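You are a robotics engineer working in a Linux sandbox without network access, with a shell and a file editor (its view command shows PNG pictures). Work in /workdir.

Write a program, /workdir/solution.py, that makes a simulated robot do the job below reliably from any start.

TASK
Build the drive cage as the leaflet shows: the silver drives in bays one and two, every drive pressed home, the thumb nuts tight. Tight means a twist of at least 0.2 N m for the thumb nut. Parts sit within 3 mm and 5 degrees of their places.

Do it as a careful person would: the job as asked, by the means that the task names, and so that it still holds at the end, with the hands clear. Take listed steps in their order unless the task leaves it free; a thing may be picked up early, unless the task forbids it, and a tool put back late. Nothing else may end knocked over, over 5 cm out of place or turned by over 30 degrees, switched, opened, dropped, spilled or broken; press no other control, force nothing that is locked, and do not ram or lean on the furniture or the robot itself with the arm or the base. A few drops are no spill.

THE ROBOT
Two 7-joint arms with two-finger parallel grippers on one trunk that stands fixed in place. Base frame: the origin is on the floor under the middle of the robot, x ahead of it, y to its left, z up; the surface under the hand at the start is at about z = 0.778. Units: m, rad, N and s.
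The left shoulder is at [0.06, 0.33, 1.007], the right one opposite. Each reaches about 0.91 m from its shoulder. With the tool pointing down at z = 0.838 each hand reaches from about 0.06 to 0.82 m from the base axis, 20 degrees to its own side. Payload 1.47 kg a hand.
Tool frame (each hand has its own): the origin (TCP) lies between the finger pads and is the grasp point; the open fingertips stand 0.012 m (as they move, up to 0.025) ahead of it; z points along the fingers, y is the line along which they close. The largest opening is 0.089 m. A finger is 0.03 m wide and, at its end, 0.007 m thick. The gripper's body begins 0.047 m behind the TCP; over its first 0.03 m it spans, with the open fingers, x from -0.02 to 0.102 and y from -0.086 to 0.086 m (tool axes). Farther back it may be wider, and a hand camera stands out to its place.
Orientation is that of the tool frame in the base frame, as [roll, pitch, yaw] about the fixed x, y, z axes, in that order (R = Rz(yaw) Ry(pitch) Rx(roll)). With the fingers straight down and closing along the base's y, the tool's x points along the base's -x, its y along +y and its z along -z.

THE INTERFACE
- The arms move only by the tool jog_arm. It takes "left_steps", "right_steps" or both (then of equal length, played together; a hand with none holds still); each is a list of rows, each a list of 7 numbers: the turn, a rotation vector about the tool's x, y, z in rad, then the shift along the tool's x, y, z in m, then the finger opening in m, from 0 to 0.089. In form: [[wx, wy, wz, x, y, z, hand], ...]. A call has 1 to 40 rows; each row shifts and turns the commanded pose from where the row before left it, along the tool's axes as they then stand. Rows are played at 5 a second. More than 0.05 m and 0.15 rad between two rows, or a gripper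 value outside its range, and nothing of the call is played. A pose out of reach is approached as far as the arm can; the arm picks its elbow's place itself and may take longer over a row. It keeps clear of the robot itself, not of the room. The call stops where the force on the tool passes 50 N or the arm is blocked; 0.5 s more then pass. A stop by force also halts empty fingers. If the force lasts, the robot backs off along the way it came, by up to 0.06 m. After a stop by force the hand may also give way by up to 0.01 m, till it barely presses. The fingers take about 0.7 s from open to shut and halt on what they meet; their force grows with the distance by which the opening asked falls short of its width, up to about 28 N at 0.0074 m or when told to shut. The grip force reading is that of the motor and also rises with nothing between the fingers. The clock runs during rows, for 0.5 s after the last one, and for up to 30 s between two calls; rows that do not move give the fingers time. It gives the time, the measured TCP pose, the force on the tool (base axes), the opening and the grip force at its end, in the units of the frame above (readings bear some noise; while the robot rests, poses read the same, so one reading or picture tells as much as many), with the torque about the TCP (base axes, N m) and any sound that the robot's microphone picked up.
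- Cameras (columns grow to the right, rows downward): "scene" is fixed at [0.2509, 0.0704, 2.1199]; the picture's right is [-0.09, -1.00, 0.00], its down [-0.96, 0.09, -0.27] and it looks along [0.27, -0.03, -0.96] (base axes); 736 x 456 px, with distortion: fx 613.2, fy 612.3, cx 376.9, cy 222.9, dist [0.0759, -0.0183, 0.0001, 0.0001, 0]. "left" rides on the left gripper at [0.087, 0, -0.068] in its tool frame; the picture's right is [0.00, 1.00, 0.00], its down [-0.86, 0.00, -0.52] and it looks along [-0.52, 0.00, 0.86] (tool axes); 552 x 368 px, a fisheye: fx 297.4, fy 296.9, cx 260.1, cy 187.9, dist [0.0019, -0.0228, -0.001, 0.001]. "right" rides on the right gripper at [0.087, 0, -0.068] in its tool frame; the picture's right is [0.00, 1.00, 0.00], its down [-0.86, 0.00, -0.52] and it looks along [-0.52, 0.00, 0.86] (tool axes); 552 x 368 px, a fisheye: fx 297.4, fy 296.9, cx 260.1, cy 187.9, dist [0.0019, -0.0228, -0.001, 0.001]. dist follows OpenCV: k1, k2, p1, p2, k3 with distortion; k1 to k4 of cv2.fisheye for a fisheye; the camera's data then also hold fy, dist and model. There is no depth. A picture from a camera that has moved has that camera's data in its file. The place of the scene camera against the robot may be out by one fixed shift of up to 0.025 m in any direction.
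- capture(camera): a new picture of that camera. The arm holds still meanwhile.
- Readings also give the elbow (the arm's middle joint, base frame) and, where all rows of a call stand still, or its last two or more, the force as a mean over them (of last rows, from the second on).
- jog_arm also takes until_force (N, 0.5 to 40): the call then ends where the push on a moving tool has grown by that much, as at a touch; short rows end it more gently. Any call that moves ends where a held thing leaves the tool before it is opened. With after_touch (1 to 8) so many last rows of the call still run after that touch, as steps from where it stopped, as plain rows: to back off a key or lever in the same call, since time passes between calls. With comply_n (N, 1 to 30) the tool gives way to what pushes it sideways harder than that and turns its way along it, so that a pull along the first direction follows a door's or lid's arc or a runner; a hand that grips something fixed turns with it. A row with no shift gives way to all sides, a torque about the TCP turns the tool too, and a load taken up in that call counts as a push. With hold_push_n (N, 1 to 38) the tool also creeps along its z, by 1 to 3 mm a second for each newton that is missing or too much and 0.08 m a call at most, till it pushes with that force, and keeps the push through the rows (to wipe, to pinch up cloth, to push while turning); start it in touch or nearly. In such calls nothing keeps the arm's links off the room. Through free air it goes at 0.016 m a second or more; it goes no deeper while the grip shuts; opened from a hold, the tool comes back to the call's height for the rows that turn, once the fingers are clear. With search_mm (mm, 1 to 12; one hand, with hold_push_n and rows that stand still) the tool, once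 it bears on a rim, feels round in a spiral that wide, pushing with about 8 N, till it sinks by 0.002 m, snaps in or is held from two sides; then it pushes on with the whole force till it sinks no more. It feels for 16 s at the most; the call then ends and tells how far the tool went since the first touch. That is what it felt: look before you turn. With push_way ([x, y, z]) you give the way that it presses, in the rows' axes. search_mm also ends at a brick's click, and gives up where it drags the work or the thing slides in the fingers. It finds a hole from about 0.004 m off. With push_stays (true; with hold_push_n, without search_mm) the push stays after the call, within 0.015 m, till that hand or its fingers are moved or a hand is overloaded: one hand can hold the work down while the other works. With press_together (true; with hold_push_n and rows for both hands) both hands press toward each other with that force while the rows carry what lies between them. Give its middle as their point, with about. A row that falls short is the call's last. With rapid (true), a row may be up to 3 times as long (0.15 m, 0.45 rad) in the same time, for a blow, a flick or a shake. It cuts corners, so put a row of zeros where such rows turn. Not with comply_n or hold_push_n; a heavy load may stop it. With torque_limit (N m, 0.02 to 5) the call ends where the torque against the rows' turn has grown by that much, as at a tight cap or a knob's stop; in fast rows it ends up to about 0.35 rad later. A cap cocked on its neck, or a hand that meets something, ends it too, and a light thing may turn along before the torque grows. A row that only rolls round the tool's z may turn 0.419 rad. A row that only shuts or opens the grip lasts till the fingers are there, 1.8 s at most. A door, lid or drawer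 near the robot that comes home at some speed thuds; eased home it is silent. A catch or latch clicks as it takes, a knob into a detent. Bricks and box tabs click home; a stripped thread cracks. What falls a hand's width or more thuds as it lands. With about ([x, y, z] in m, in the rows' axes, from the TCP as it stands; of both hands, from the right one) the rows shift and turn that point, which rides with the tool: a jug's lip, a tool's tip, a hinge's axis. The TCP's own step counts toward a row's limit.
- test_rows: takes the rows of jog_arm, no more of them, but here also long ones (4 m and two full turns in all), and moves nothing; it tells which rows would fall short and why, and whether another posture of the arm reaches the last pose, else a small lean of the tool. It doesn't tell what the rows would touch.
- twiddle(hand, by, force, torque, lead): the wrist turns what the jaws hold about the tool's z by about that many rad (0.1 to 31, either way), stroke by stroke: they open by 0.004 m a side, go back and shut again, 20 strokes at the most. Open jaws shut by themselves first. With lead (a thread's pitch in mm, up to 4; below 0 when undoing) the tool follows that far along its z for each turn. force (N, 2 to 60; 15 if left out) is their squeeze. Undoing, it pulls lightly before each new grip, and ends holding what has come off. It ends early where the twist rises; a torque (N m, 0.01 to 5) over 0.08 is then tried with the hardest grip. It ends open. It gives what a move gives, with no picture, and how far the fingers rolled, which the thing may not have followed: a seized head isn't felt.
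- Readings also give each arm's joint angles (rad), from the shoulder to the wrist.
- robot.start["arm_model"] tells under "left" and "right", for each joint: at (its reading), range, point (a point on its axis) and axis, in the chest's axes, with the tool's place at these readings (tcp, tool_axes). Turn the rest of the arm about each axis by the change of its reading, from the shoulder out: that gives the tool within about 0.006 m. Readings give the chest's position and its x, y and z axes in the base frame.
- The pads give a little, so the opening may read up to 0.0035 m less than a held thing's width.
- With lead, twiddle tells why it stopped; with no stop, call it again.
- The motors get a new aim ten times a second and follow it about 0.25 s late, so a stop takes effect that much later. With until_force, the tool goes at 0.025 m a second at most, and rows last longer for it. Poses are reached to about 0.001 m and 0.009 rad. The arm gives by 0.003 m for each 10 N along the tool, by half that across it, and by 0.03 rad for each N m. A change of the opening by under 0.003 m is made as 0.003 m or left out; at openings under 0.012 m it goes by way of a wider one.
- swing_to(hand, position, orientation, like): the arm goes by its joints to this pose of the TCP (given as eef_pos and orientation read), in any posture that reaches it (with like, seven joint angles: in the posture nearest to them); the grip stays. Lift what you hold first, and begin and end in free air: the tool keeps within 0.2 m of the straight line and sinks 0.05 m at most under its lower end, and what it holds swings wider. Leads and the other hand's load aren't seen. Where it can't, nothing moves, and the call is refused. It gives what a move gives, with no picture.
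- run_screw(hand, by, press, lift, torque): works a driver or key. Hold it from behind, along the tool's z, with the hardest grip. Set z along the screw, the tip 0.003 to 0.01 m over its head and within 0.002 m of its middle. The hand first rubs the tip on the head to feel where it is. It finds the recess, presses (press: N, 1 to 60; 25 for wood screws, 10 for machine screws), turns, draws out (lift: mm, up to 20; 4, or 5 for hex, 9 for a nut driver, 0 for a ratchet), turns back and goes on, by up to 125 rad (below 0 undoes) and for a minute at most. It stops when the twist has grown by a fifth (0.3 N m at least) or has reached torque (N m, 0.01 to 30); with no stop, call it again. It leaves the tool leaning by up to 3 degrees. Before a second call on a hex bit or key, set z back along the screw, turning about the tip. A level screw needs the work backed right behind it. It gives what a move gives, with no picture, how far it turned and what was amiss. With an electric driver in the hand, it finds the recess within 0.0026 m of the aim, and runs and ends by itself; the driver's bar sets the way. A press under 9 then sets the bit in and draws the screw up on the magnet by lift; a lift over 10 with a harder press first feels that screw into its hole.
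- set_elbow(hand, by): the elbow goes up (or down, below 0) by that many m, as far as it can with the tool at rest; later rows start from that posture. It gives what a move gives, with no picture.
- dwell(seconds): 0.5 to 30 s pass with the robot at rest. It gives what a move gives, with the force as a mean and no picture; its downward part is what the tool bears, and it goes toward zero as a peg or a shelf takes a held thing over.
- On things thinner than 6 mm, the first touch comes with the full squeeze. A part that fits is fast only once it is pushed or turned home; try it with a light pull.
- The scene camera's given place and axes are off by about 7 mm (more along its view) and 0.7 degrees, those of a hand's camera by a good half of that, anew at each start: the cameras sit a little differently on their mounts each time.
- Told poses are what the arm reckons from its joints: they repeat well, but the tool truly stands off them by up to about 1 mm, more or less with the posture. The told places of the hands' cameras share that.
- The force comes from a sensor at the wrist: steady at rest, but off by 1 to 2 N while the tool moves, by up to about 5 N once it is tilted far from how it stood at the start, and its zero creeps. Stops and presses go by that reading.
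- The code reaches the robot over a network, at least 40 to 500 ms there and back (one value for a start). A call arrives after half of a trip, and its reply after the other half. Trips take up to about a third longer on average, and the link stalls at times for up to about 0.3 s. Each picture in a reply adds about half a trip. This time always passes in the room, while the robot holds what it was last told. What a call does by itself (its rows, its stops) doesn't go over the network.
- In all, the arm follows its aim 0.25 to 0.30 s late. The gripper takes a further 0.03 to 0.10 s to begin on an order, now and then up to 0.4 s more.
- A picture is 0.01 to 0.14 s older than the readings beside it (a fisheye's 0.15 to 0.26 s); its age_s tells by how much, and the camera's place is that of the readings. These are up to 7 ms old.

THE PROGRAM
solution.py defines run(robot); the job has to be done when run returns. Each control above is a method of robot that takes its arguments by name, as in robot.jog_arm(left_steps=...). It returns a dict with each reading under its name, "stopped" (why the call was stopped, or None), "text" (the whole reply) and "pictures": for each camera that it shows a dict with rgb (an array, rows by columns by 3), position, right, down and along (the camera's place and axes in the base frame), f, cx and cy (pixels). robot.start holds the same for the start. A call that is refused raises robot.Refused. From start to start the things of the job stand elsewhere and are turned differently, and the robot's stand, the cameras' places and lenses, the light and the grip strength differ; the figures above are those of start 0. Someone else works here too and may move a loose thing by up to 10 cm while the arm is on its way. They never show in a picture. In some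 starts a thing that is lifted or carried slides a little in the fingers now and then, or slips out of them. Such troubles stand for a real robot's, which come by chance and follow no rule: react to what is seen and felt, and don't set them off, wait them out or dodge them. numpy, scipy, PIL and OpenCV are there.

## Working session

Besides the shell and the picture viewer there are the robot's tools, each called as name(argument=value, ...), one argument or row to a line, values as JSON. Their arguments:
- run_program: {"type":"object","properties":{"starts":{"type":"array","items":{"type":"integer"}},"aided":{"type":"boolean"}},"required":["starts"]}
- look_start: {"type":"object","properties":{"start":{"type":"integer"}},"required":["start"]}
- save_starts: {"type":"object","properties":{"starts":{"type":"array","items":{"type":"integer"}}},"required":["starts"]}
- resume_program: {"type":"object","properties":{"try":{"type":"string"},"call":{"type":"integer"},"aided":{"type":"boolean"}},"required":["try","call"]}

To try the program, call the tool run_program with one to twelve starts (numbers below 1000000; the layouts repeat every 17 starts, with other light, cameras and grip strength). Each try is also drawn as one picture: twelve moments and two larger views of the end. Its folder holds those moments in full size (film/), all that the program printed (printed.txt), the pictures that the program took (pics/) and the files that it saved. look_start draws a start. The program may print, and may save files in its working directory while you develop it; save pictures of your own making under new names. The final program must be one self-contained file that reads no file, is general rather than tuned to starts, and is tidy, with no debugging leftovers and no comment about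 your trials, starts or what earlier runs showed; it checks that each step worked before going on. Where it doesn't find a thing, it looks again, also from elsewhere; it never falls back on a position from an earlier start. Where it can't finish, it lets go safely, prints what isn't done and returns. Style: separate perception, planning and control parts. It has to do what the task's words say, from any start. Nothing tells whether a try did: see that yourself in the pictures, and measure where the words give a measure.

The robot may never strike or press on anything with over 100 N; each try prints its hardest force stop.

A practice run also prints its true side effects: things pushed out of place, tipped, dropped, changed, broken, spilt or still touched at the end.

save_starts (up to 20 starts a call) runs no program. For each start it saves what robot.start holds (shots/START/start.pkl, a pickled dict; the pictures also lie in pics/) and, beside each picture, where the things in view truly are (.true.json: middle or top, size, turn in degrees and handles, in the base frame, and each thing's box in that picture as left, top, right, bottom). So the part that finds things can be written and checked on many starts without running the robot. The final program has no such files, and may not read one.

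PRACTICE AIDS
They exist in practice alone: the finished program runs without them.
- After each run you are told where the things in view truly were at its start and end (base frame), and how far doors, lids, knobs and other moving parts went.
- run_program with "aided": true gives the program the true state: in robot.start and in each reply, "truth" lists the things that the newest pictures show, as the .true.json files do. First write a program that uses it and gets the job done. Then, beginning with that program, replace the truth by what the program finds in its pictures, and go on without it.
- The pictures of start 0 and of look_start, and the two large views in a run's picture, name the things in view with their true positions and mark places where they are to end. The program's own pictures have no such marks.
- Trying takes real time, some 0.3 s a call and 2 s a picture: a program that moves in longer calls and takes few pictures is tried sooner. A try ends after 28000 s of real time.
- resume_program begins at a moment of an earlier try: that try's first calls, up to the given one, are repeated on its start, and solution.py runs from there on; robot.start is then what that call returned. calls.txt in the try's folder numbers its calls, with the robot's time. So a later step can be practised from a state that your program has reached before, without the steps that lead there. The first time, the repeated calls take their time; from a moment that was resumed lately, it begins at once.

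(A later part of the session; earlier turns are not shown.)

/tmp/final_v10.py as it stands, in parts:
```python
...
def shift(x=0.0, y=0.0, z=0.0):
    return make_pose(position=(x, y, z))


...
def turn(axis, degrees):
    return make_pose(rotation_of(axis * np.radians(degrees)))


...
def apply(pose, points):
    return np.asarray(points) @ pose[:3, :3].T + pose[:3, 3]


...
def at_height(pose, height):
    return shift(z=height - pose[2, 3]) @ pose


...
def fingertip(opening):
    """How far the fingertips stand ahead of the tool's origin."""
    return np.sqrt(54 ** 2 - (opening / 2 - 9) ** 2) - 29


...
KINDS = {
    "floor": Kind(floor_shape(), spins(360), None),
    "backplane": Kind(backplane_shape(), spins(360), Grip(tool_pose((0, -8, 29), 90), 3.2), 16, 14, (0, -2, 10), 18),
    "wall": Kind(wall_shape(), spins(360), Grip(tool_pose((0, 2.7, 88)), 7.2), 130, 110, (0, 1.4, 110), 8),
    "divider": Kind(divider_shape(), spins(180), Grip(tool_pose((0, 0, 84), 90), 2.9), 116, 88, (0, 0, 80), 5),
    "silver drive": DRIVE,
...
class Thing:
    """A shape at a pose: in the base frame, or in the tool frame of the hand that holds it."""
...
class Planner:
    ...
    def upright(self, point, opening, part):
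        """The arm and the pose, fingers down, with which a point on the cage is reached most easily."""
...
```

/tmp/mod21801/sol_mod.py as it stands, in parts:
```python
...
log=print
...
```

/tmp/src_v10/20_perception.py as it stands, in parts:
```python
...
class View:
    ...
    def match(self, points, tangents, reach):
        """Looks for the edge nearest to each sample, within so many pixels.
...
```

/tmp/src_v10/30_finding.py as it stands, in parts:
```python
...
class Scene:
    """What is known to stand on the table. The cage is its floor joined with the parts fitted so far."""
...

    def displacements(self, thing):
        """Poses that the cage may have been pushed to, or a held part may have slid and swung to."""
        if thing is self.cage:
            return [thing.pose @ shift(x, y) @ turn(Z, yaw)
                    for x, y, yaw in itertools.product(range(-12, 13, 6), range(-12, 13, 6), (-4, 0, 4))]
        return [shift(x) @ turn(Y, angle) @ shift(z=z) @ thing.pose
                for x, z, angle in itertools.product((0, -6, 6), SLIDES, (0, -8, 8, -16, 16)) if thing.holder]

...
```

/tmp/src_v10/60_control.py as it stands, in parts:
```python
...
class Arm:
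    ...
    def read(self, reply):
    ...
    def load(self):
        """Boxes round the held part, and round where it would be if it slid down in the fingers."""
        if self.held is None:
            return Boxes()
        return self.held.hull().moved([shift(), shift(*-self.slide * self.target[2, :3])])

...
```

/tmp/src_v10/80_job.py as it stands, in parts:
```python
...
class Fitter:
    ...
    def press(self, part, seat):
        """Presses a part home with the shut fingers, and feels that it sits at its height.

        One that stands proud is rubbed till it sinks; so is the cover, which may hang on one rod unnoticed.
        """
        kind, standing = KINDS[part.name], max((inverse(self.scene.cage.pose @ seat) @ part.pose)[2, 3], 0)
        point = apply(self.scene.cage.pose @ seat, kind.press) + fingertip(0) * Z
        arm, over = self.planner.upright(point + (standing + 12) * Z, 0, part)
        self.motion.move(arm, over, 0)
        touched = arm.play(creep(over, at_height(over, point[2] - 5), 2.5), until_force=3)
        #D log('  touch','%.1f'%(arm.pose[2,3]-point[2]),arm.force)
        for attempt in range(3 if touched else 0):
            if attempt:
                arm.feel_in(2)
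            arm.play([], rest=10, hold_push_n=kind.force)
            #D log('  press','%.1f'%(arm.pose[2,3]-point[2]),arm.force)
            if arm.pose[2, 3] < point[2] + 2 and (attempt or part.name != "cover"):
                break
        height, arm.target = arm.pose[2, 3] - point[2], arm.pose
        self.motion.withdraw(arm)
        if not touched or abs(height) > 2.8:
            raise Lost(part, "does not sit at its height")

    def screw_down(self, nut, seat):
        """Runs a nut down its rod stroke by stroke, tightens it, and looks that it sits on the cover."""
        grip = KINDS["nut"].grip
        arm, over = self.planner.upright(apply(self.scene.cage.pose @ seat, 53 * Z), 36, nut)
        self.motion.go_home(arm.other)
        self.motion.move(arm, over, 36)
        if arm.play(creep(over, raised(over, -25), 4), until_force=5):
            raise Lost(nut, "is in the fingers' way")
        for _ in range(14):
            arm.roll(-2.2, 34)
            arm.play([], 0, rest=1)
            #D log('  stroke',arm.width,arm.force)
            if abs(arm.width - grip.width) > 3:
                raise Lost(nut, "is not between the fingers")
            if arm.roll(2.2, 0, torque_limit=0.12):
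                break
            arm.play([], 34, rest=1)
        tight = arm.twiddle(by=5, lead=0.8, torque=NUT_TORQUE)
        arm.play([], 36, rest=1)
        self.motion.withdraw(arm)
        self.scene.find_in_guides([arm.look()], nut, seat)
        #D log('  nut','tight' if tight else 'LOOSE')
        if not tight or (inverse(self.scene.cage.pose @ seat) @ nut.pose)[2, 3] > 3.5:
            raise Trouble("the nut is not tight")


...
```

View /tmp/m517.png

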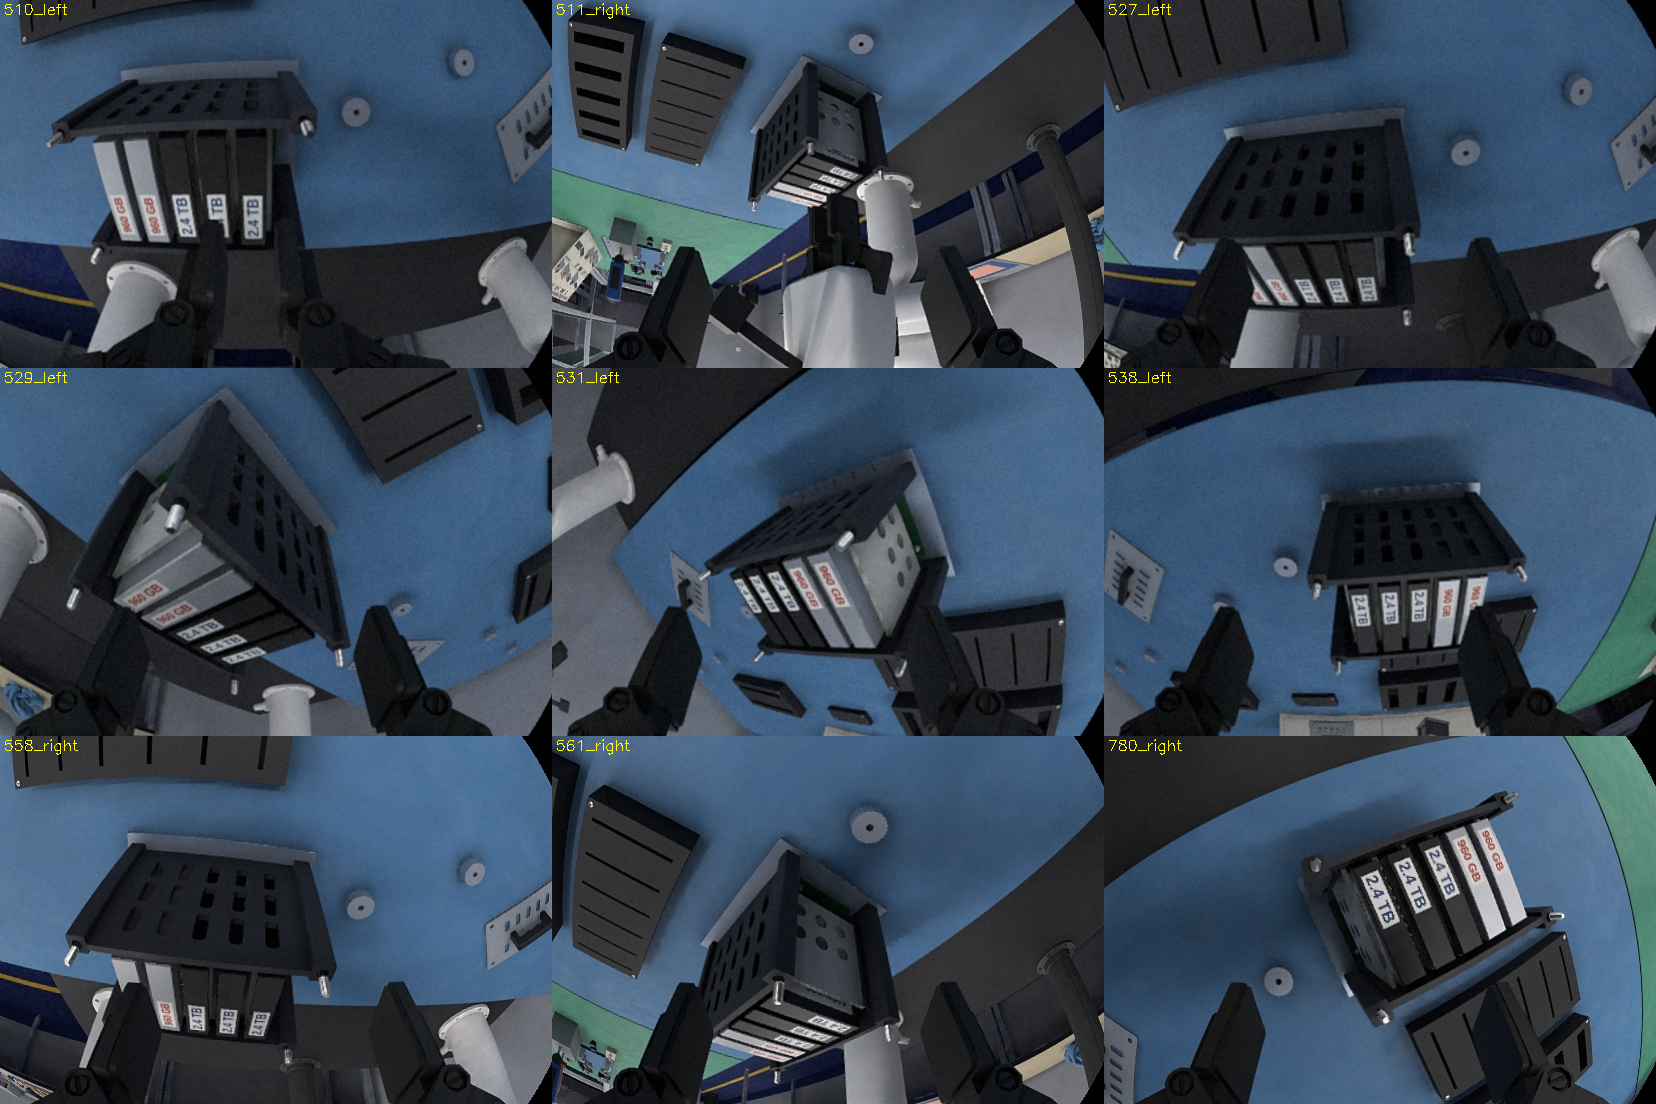

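```bash
cd /workdir && grep -n '#D' src/80_job.py | cut -c1-260; grep -h -i 'press' runs/050_start41[2-4]/log.txt | head -60 | cut -c1-200
```

```text
53:                #D log('LOCATE',thing.name,fmt(thing.pose),len(views)); note_locate(thing,seat,len(views))
69:            #D log('WHOLE TABLE',thing.name,len(views))
76:        #D log('FOUND',thing.name,fmt(thing.pose),'%.2f'%find[1],truth_near(thing))
105:            #D log('  at',difference(pose,arm.pose)[:3],bool(stopped))
108:            #D log('  grip',part.name,arm.width,arm.force)
147:        #D log('  SHOVE',arm.side,fmt(start),fmt(end),arm.pose[2,3]-start[2,3])
151:            #D log('  shoved',fmt(arm.pose),arm.force)
160:        #D log('HAND OVER',fmt(offer),fmt(pick.pose))
176:            #D log('SITE',fmt(floor.pose),'->',fmt(site),bool(pick))
223:        #D log('PART',part.name,pick.arm.side,fmt(pick.pose),'%.1f'%pick.grip.width,pick.grip.opening,pick.grip.shallow)
251:            #D log('  line up',difference(arm.pose,goal)*[1,1,1,57,57,57])
265:                #D log('  caught',arm.held.name,'%.1f'%self.height_in(arm),arm.force)
267:                #D log('  felt','%.1f'%self.height_in(arm))
289:        #D log('  release',part.name,'%.1f'%self.height_in(arm),arm.force)
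304:        #D log('  touch','%.1f'%(arm.pose[2,3]-point[2]),arm.force)
309:            #D log('  press','%.1f'%(arm.pose[2,3]-point[2]),arm.force)
328:            #D log('  stroke',arm.width,arm.force)
338:        #D log('  nut','tight' if tight else 'LOOSE')
384:                #D log('TROUBLE',trouble)
413:        #D import traceback; log('GAVE UP',traceback.format_exc())
[122 327s]   press -0.9 [-3.5 -4.4 18.2]
[228 635s]   press 0.2 [-1.5  2.   8. ]
[261 716s]   press 0.6 [-1.  -0.7  8.1]
[370 1037s]   press 0.4 [ 0.  -0.1  5.4]
[395 1088s]   press 0.6 [ 0.4 -0.2  5.3]
[482 1354s]   press 0.5 [-1.8  2.6  6.2]
[507 1403s]   press 0.8 [-0.8  1.1  5.2]
[535 1455s]   press 0.6 [-1.3  2.3  6.5]
[566 1517s]   press 1.0 [-0.9  0.7  5. ]
[602 1584s]   press 0.4 [-7.6  8.2 30.4]
[627 1633s]   press 0.7 [-7.8  7.  29.8]
[726 1926s]   press 0.4 [-8.3 -7.9 31.2]
[751 1978s]   press 0.1 [-7.8  8.6 30.2]
[775 2024s]   press 0.4 [-6.6  7.8 29.8]
[800 2070s]   press 1.9 [-3.4 -3.3  9.1]
[802 2090s]   press 1.8 [-2.   0.3  9.8]
[85 226s]   press -0.5 [-5.6  3.5 17.8]
[172 481s]   press -0.2 [-1.3  1.   7.3]
[201 567s]   press 0.2 [ 0.2 -1.6  7.7]
[227 624s]   press -0.0 [-0.8  1.   4.7]
[251 673s]   press 0.7 [0.3 0.4 4.9]
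[276 723s]   press 1.0 [0.1 0.9 5.2]
[301 776s]   press 0.6 [0.5 0.4 3.7]
[326 828s]   press 0.6 [0.2 0.3 3.9]
[351 882s]   press 0.1 [0.4 0.5 4. ]
[438 1115s]   press 0.4 [-9.6  4.1 29.9]
[463 1168s]   press 0.7 [-7.8  6.3 30.2]
[488 1219s]   press 0.8 [-8.4  4.8 29.7]
[513 1272s]   press 0.9 [-10.4   6.9  31.4]
[538 1325s]   press 0.5 [-9.9  7.2 30.1]
[584 1414s]   press 1.1 [-3.7  3.5 10.5]
[586 1434s]   press 0.8 [0.3 3.7 8.9]
[84 226s]   press -0.1 [-5.6  5.  18.3]
[113 306s]   press -2.0 [-0.9 -1.4  7.9]
[197 606s]   press 0.6 [-1.2 -2.1  7.7]
[224 668s]   press 1.0 [ 0.1 -0.3  5. ]
[248 717s]   press 1.4 [-0.3 -0.3  5.6]
[275 772s]   press 1.4 [ 0.7 -0.5  4. ]
[302 830s]   press 0.9 [ 0.3 -0.5  5. ]
[331 892s]   press 1.2 [-2.1  1.3  6.4]
[357 948s]   press 1.5 [ 0.5 -0.5  3.9]
[391 1016s]   press 1.0 [-8.   5.4 28.6]
[419 1074s]   press 1.0 [-8.7  5.3 29.9]
[444 1124s]   press 0.6 [-8.3  5.3 30.2]
[469 1175s]   press 1.0 [-8.   5.5 29.6]
[493 1225s]   press 1.4 [-10.3   6.3  29.6]
[518 1273s]   press 1.7 [-4.8 -3.5  9.7]
[520 1293s]   press -0.3 [-3.4 -5.2 10.4]
```

```bash
cd /workdir && python3 - <<'E'
import glob,re,pickle,numpy as np,collections
rows=[]
for d in sorted(glob.glob('runs/0[45]*_start*')):
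    try: L=open(d+'/log.txt').read().splitlines(); R=pickle.load(open(d+'/rec.pkl','rb'))
    except Exception: continue
    name=None; last={}
    for i,l in enumerate(L):
        m=re.match(r'\[(\d+) \d+s\]\s+(.*)',l)
        if not m: continue
        n=int(m[1]); t=m[2]
        if t.startswith('PART'): name=' '.join(t.split()[1:3]).replace(' left','').replace(' right','')
        if t.startswith('press'):
            nxt=L[i+1] if i+1<len(L) else ''
            if 'press' in nxt: continue
            h=float(t.split()[1])
            sh=[s for s in R['shots'] if s['n']>n and s['things']]
            pre=[s for s in R['shots'] if s['n']<n and s['things']]
            if not pre: continue
            fl=[p for nm,p,hh in pre[-1]['things'] if nm=='floor'][0]
            rows.append((d,name,h,fl[2,3],n))
by=collections.defaultdict(list)
for r in rows: by[r[1]].append(r)
for k,v in by.items():
    h=np.array([r[2] for r in v]); z=np.array([r[3] for r in v])
    print(k,len(v),'h mean %.2f sd %.2f min %.1f max %.1f | cage z (before last confirm) mean %.2f sd %.2f min %.1f max %.1f | corr %.2f'%(h.mean(),h.std(),h.min(),h.max(),z.mean(),z.std(),z.min(),z.max(),np.corrcoef(h,z)[0,1]), 'h+z sd %.2f mean %.2f'%((h+z).std(),(h+z).mean()))
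print([ (r[0][5:],r[1],r[2],round(r[3],1),r[4]) for r in rows if abs(r[2])>1.9 and r[1]!='cover'])
E
```

```text
backplane 71 h mean -0.69 sd 0.35 min -1.6 max 0.1 | cage z (before last confirm) mean -0.04 sd 0.25 min -0.5 max 1.2 | corr -0.13 h+z sd 0.40 mean -0.73
wall 142 h mean 0.14 sd 0.60 min -2.0 max 1.4 | cage z (before last confirm) mean -0.65 sd 0.53 min -1.8 max 1.4 | corr -0.71 h+z sd 0.43 mean -0.51
divider 394 h mean 0.63 sd 0.45 min -0.7 max 1.8 | cage z (before last confirm) mean -0.78 sd 0.45 min -2.2 max 0.8 | corr -0.31 h+z sd 0.53 mean -0.15
silver drive 129 h mean 0.39 sd 0.44 min -1.0 max 1.3 | cage z (before last confirm) mean -0.63 sd 0.44 min -1.6 max 0.7 | corr -0.29 h+z sd 0.52 mean -0.24
black drive 188 h mean 0.60 sd 0.54 min -0.8 max 4.8 | cage z (before last confirm) mean -0.60 sd 0.43 min -2.1 max 1.1 | corr -0.22 h+z sd 0.61 mean 0.00
cover 61 h mean 0.61 sd 0.58 min -0.6 max 1.8 | cage z (before last confirm) mean -0.95 sd 0.40 min -1.9 max -0.1 | corr -0.65 h+z sd 0.44 mean -0.34
[('041_start105', 'black drive', 4.8, np.float64(-1.2), 1011), ('050_start414', 'wall', -2.0, np.float64(1.4), 113)]
```

```bash
cd /workdir && md5sum /tmp/final_v10.py && grep -h -A1 'touch' runs/050_start41[2-5]/log.txt | grep -B1 ' 2[89]\.\| 3[01]\.' | grep touch | awk '{print $4}' | tr '\n' ' '; cat > solution.py <<'E'
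import numpy as np
def run(robot):
    s = robot.start
    for side in ("left", "right"):
        print(side, s[side + "_eef_pos"], s[side + "_orientation"], s[side + "_wrist_force"], s[side + "_width"])
    print(s["text"][:700])
    for cam in ("left", "right", "scene"):
        r = robot.capture(camera=cam)
        for t in r.get("truth") or []:
            if "drive" in t["name"] or "floor" in t["name"]:
                print(cam, t["name"], t["centre"], t.get("yaw"), t.get("tilt"))
E
```

```text
98b6b74ceb88051a19255374fe6801bf  /tmp/final_v10.py
```

resume_program(
  try="051_start517",
  call=469,
  aided=true,
)

```text
start 517: the program ran to its end; ended at 1028 s after 3 calls; force stops 0; side effects: dc drive5 is still touched; picture: runs/052_start517/film.png
truly, at the start (base frame, m): cage floor middle [0.469, 0.056, 0.843], turned 4.0 degrees; backplane middle [0.652, 0.024, 0.793], turned -85.0 degrees; grooved wall middle [0.604, -0.195, 0.837], turned -90.0 degrees; grooved wall middle [0.656, -0.195, 0.837], turned 90.0 degrees; divider middle [0.49, 0.335, 0.822], turned -90.0 degrees; divider middle [0.49, 0.299, 0.822], turned -90.0 degrees; divider middle [0.49, 0.263, 0.822], turned -90.0 degrees; divider middle [0.49, 0.227, 0.822], turned -90.0 degrees; divider middle [0.49, 0.191, 0.822], turned -90.0 degrees; divider middle [0.49, 0.155, 0.822], turned -90.0 degrees; cage cover middle [0.353, -0.216, 0.792], turned 133.0 degrees; flash drive middle [0.615, 0.199, 0.832], turned -90.0 degrees; flash drive middle [0.615, 0.337, 0.832], turned -90.0 degrees; disk drive middle [0.615, 0.153, 0.832], turned -90.0 degrees; disk drive middle [0.615, 0.245, 0.832], turned -90.0 degrees; disk drive middle [0.615, 0.291, 0.832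], turned -90.0 degrees
truly, at the end (base frame, m): cage floor middle [0.332, 0.179, 0.843], turned -91.0 degrees; backplane middle [0.333, 0.179, 0.793], turned -91.0 degrees; grooved wall middle [0.375, 0.179, 0.839], turned 89.0 degrees; grooved wall middle [0.29, 0.181, 0.839], turned -91.0 degrees; divider middle [0.332, 0.129, 0.838], turned -91.0 degrees; divider middle [0.333, 0.149, 0.838], turned -91.0 degrees; cage cover middle [0.353, -0.216, 0.792], turned 133.0 degrees; flash drive middle [0.333, 0.219, 0.843], turned -91.0 degrees; flash drive middle [0.333, 0.199, 0.843], turned -91.0 degrees; disk drive middle [0.333, 0.179, 0.843], turned -91.0 degrees; disk drive middle [0.332, 0.159, 0.843], turned -91.0 degrees; disk drive middle [0.332, 0.139, 0.843], turned -91.0 degrees; thumb nut middle [0.347, 0.053, 0.785], turned -118.0 degrees; thumb nut middle [0.601, -0.482, 0.785], turned 72.0 degrees; thumb nut middle [0.403, -0.053, 0.785], turned 104.0 degrees; thumb nut middle [0.532, -0.301, 0.785], turned -84.0 degrees
left [0.3349, 0.1385, 0.9173] [3.136, -0.002, -0.008] [-9.0, 4.7, 31.5] 0.0
right [0.4191, 0.0248, 1.0439] [3.142, 0.499, -1.047] [0.7, -0.6, 0.2] 0.0887
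t: 1027.6
left_eef_pos: [0.3349, 0.1385, 0.9173]
left_orientation: [3.136, -0.002, -0.008]
left_wrist_force: [-9.0, 4.7, 31.5]
left_mean force: [-7.75, 3.53, 27.89]
left_wrist_torque: [0.12, 0.5, 0.1]
left_width: 0.0
left_finger_force: 22.5
left_joint angles: [0.414, -0.407, 0.183, 2.583, 0.093, 0.958, 0.52]
left_elbow: [-0.0069, 0.3491, 1.2958]
right_eef_pos: [0.4191, 0.0248, 1.0439]
right_orientation: [3.142, 0.499, -1.047]
right_wrist_force: [0.7, -0.6, 0.2]
right_mean force: [0.6, -0.49, 0.2]
right_wrist_torque: [0.06, 0.08, -0.04]
right_width: 0.0887
right_finger_force: 0.2
right_joint angles: [0.241, 0.042, 0.332, 1.85, 0.511, 1.269, 1.461]
right_elbow: [0.116, -0.2989, 1.298]
left joi
left cage floor [0.332, 0.179, 0.843] -91.0 0
left flash drive [0.333, 0.219, 0.843] -91.0 0
left flash drive [0.333, 0.199, 0.843] -91.0 0
left disk drive [0.333, 0.179, 0.843] -91.0 0
left disk drive [0.332, 0.159, 0.843] -91.0 0
left disk drive [0.332, 0.139, 0.843] -91.0 0
right cage floor [0.332, 0.179, 0.843] -91.0 0
right flash drive [0.333, 0.219, 0.843] -91.0 0
right flash drive [0.333, 0.199, 0.843] -91.0 0
right disk drive [0.333, 0.179, 0.843] -91.0 0
right disk drive [0.332, 0.159, 0.843] -91.0 0
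right disk drive [0.332, 0.139, 0.843] -91.0 0
scene cage floor [0.332, 0.179, 0.843] -91.0 0
scene flash drive [0.333, 0.219, 0.843] -91.0 0
scene flash drive [0.333, 0.199, 0.843] -91.0 0
scene disk drive [0.333, 0.179, 0.843] -91.0 0
scene disk drive [0.332, 0.159, 0.843] -91.0 0
scene disk drive [0.332, 0.139, 0.843] -91.0 0
```

```bash
cd /workdir && cp /tmp/final_v10.py solution.py && md5sum solution.py
```

```text
98b6b74ceb88051a19255374fe6801bf  solution.py
```

```bash
cd /workdir && python3 - <<'E'
import re
def sub(path, old, new):
    s=open(path).read(); assert s.count(old)==1,(path,old,s.count(old)); open(path,'w').write(s.replace(old,new))
sub('src/30_finding.py','''    def displacements(self, thing):
''','''    def over_table(self, seat):
        """A seat's pose with its height taken from the table, which is surer than the cameras' depth."""
        return at_height(self.cage.pose @ seat, seat[2, 3])

    def displacements(self, thing):
''')
sub('src/80_job.py','point = apply(self.scene.cage.pose @ seat, kind.press) + fingertip(0) * Z','point = apply(self.scene.over_table(seat), kind.press) + fingertip(0) * Z')
sub('src/80_job.py','self.planner.upright(apply(self.scene.cage.pose @ seat, 53 * Z), 36, nut)','self.planner.upright(apply(self.scene.over_table(seat), 52.5 * Z), 36, nut)')
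E
python3 dev/build.py && diff /tmp/final_v10.py solution.py; awk 'length>120' solution.py; cp solution.py /tmp/final_v11.py; cp -r src /tmp/src_v11; md5sum solution.py
grep -h 'touch' runs/050_start41[2-6]/log.txt | awk '{printf "%s ", $4} END {print ""}'; grep -n -B3 -A6 'press 4.8' runs/041_start105/log.txt | cut -c1-160 | head -40
python3 - <<'E'
import importlib.util, numpy as np
sp=importlib.util.spec_from_file_location('s','/workdir/solution.py'); m=importlib.util.module_from_spec(sp); sp.loader.exec_module(m)
floor=m.Thing('floor',m.KINDS['floor'].shape,m.shift(332,179,-2.8)@m.turn(m.Z,-91))
sc=m.Scene([floor])
for n,seat in m.LEAFLET:
    k=m.KINDS[n]
    print(n, m.apply(sc.over_table(seat), k.press if k.press else 52.5*m.Z).round(1))
E
rm -rf __pycache__
```

```text
2547 lines
1140a1141,1144
>     def over_table(self, seat):
>         """A seat's pose with its height taken from the table, which is surer than the cameras' depth."""
>         return at_height(self.cage.pose @ seat, seat[2, 3])
> 
2433c2437
<         point = apply(self.scene.cage.pose @ seat, kind.press) + fingertip(0) * Z
---
>         point = apply(self.scene.over_table(seat), kind.press) + fingertip(0) * Z
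2451c2455
<         arm, over = self.planner.upright(apply(self.scene.cage.pose @ seat, 53 * Z), 36, nut)
---
>         arm, over = self.planner.upright(apply(self.scene.over_table(seat), 52.5 * Z), 36, nut)
4f7f282800df38b1200d33b83dd31258  solution.py
-0.3 0.4 0.9 0.7 0.8 0.8 1.0 0.8 1.1 1.6 1.9 1.9 0.2 1.9 1.9 -0.0 0.0 0.3 0.3 0.9 1.2 0.8 0.8 0.3 1.8 2.2 2.3 2.4 1.8 1.2 0.4 -1.7 0.7 1.2 1.7 1.6 1.1 1.4 1.6 2.5 2.2 2.1 2.5 2.9 1.9 -0.4 0.7 0.3 -0.2 0.3 0.8 0.5 0.6 0.9 1.6 -0.3 0.7 2.1 1.4 0.0 -0.1 0.6 -0.2 1.1 1.4 1.5 1.8 1.3 0.8 1.8 1.6 1.9 1.5 0.4 0.0 
771-[1006 2615s]   touch 5.6 [-1.  -0.2  0.7]
772-[1007 2618s]   press 5.0 [-11.3  -6.9  29.9]
773-[1009 2637s]   press 4.9 [-8.4 -5.4 29.7]
774:[1011 2657s]   press 4.8 [-10.6  -8.   29.9]
775-[1012 2659s]   resync right 16.7 0.0
776-[1012 2659s] TROUBLE the black drive does not sit at its height
777-[1015 2664s]   straighten right [ 0.3 -0.7 -0.1  2.5 -0.1  1.4  0.2]
778-[1017 2666s]   straighten right [ 0.1 -0.8 -0.1  2.4 -0.1  1.5 -0. ]
779-[1019 2669s]   move right (300.0,-380.0,290.0) yaw 0.0 tilt 180.0 19 rows 8.6s err 0.4 [-0.1 -0.8 -0.1  2.4 -0.   1.5 -0.2]
780-[1020 2675s]   move left (484.7,-57.7,159.6) yaw -17.1 tilt 171.1 23 rows 6.4s err 0.4 [ 0.4  0.5  0.5  1.4 -0.2  1.4  0.5]
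backplane [330. 179.  20.]
wall [372.6 178.3 116. ]
wall [291.4 179.7 116. ]
divider [332.9 229.  100. ]
divider [332.5 209.  100. ]
divider [332.2 189.  100. ]
divider [331.8 169.  100. ]
divider [331.5 149.  100. ]
divider [331.1 129.  100. ]
silver drive [332.7 219.  115. ]
silver drive [332.3 199.  115. ]
black drive [332. 179. 115.]
black drive [331.7 159.  115. ]
black drive [331.3 139.  115. ]
cover [332.  179.  145.5]
nut [291.2 245.7 171.5]
nut [375.1 244.3 171.5]
nut [288.9 113.7 171.5]
nut [372.8 112.3 171.5]
```

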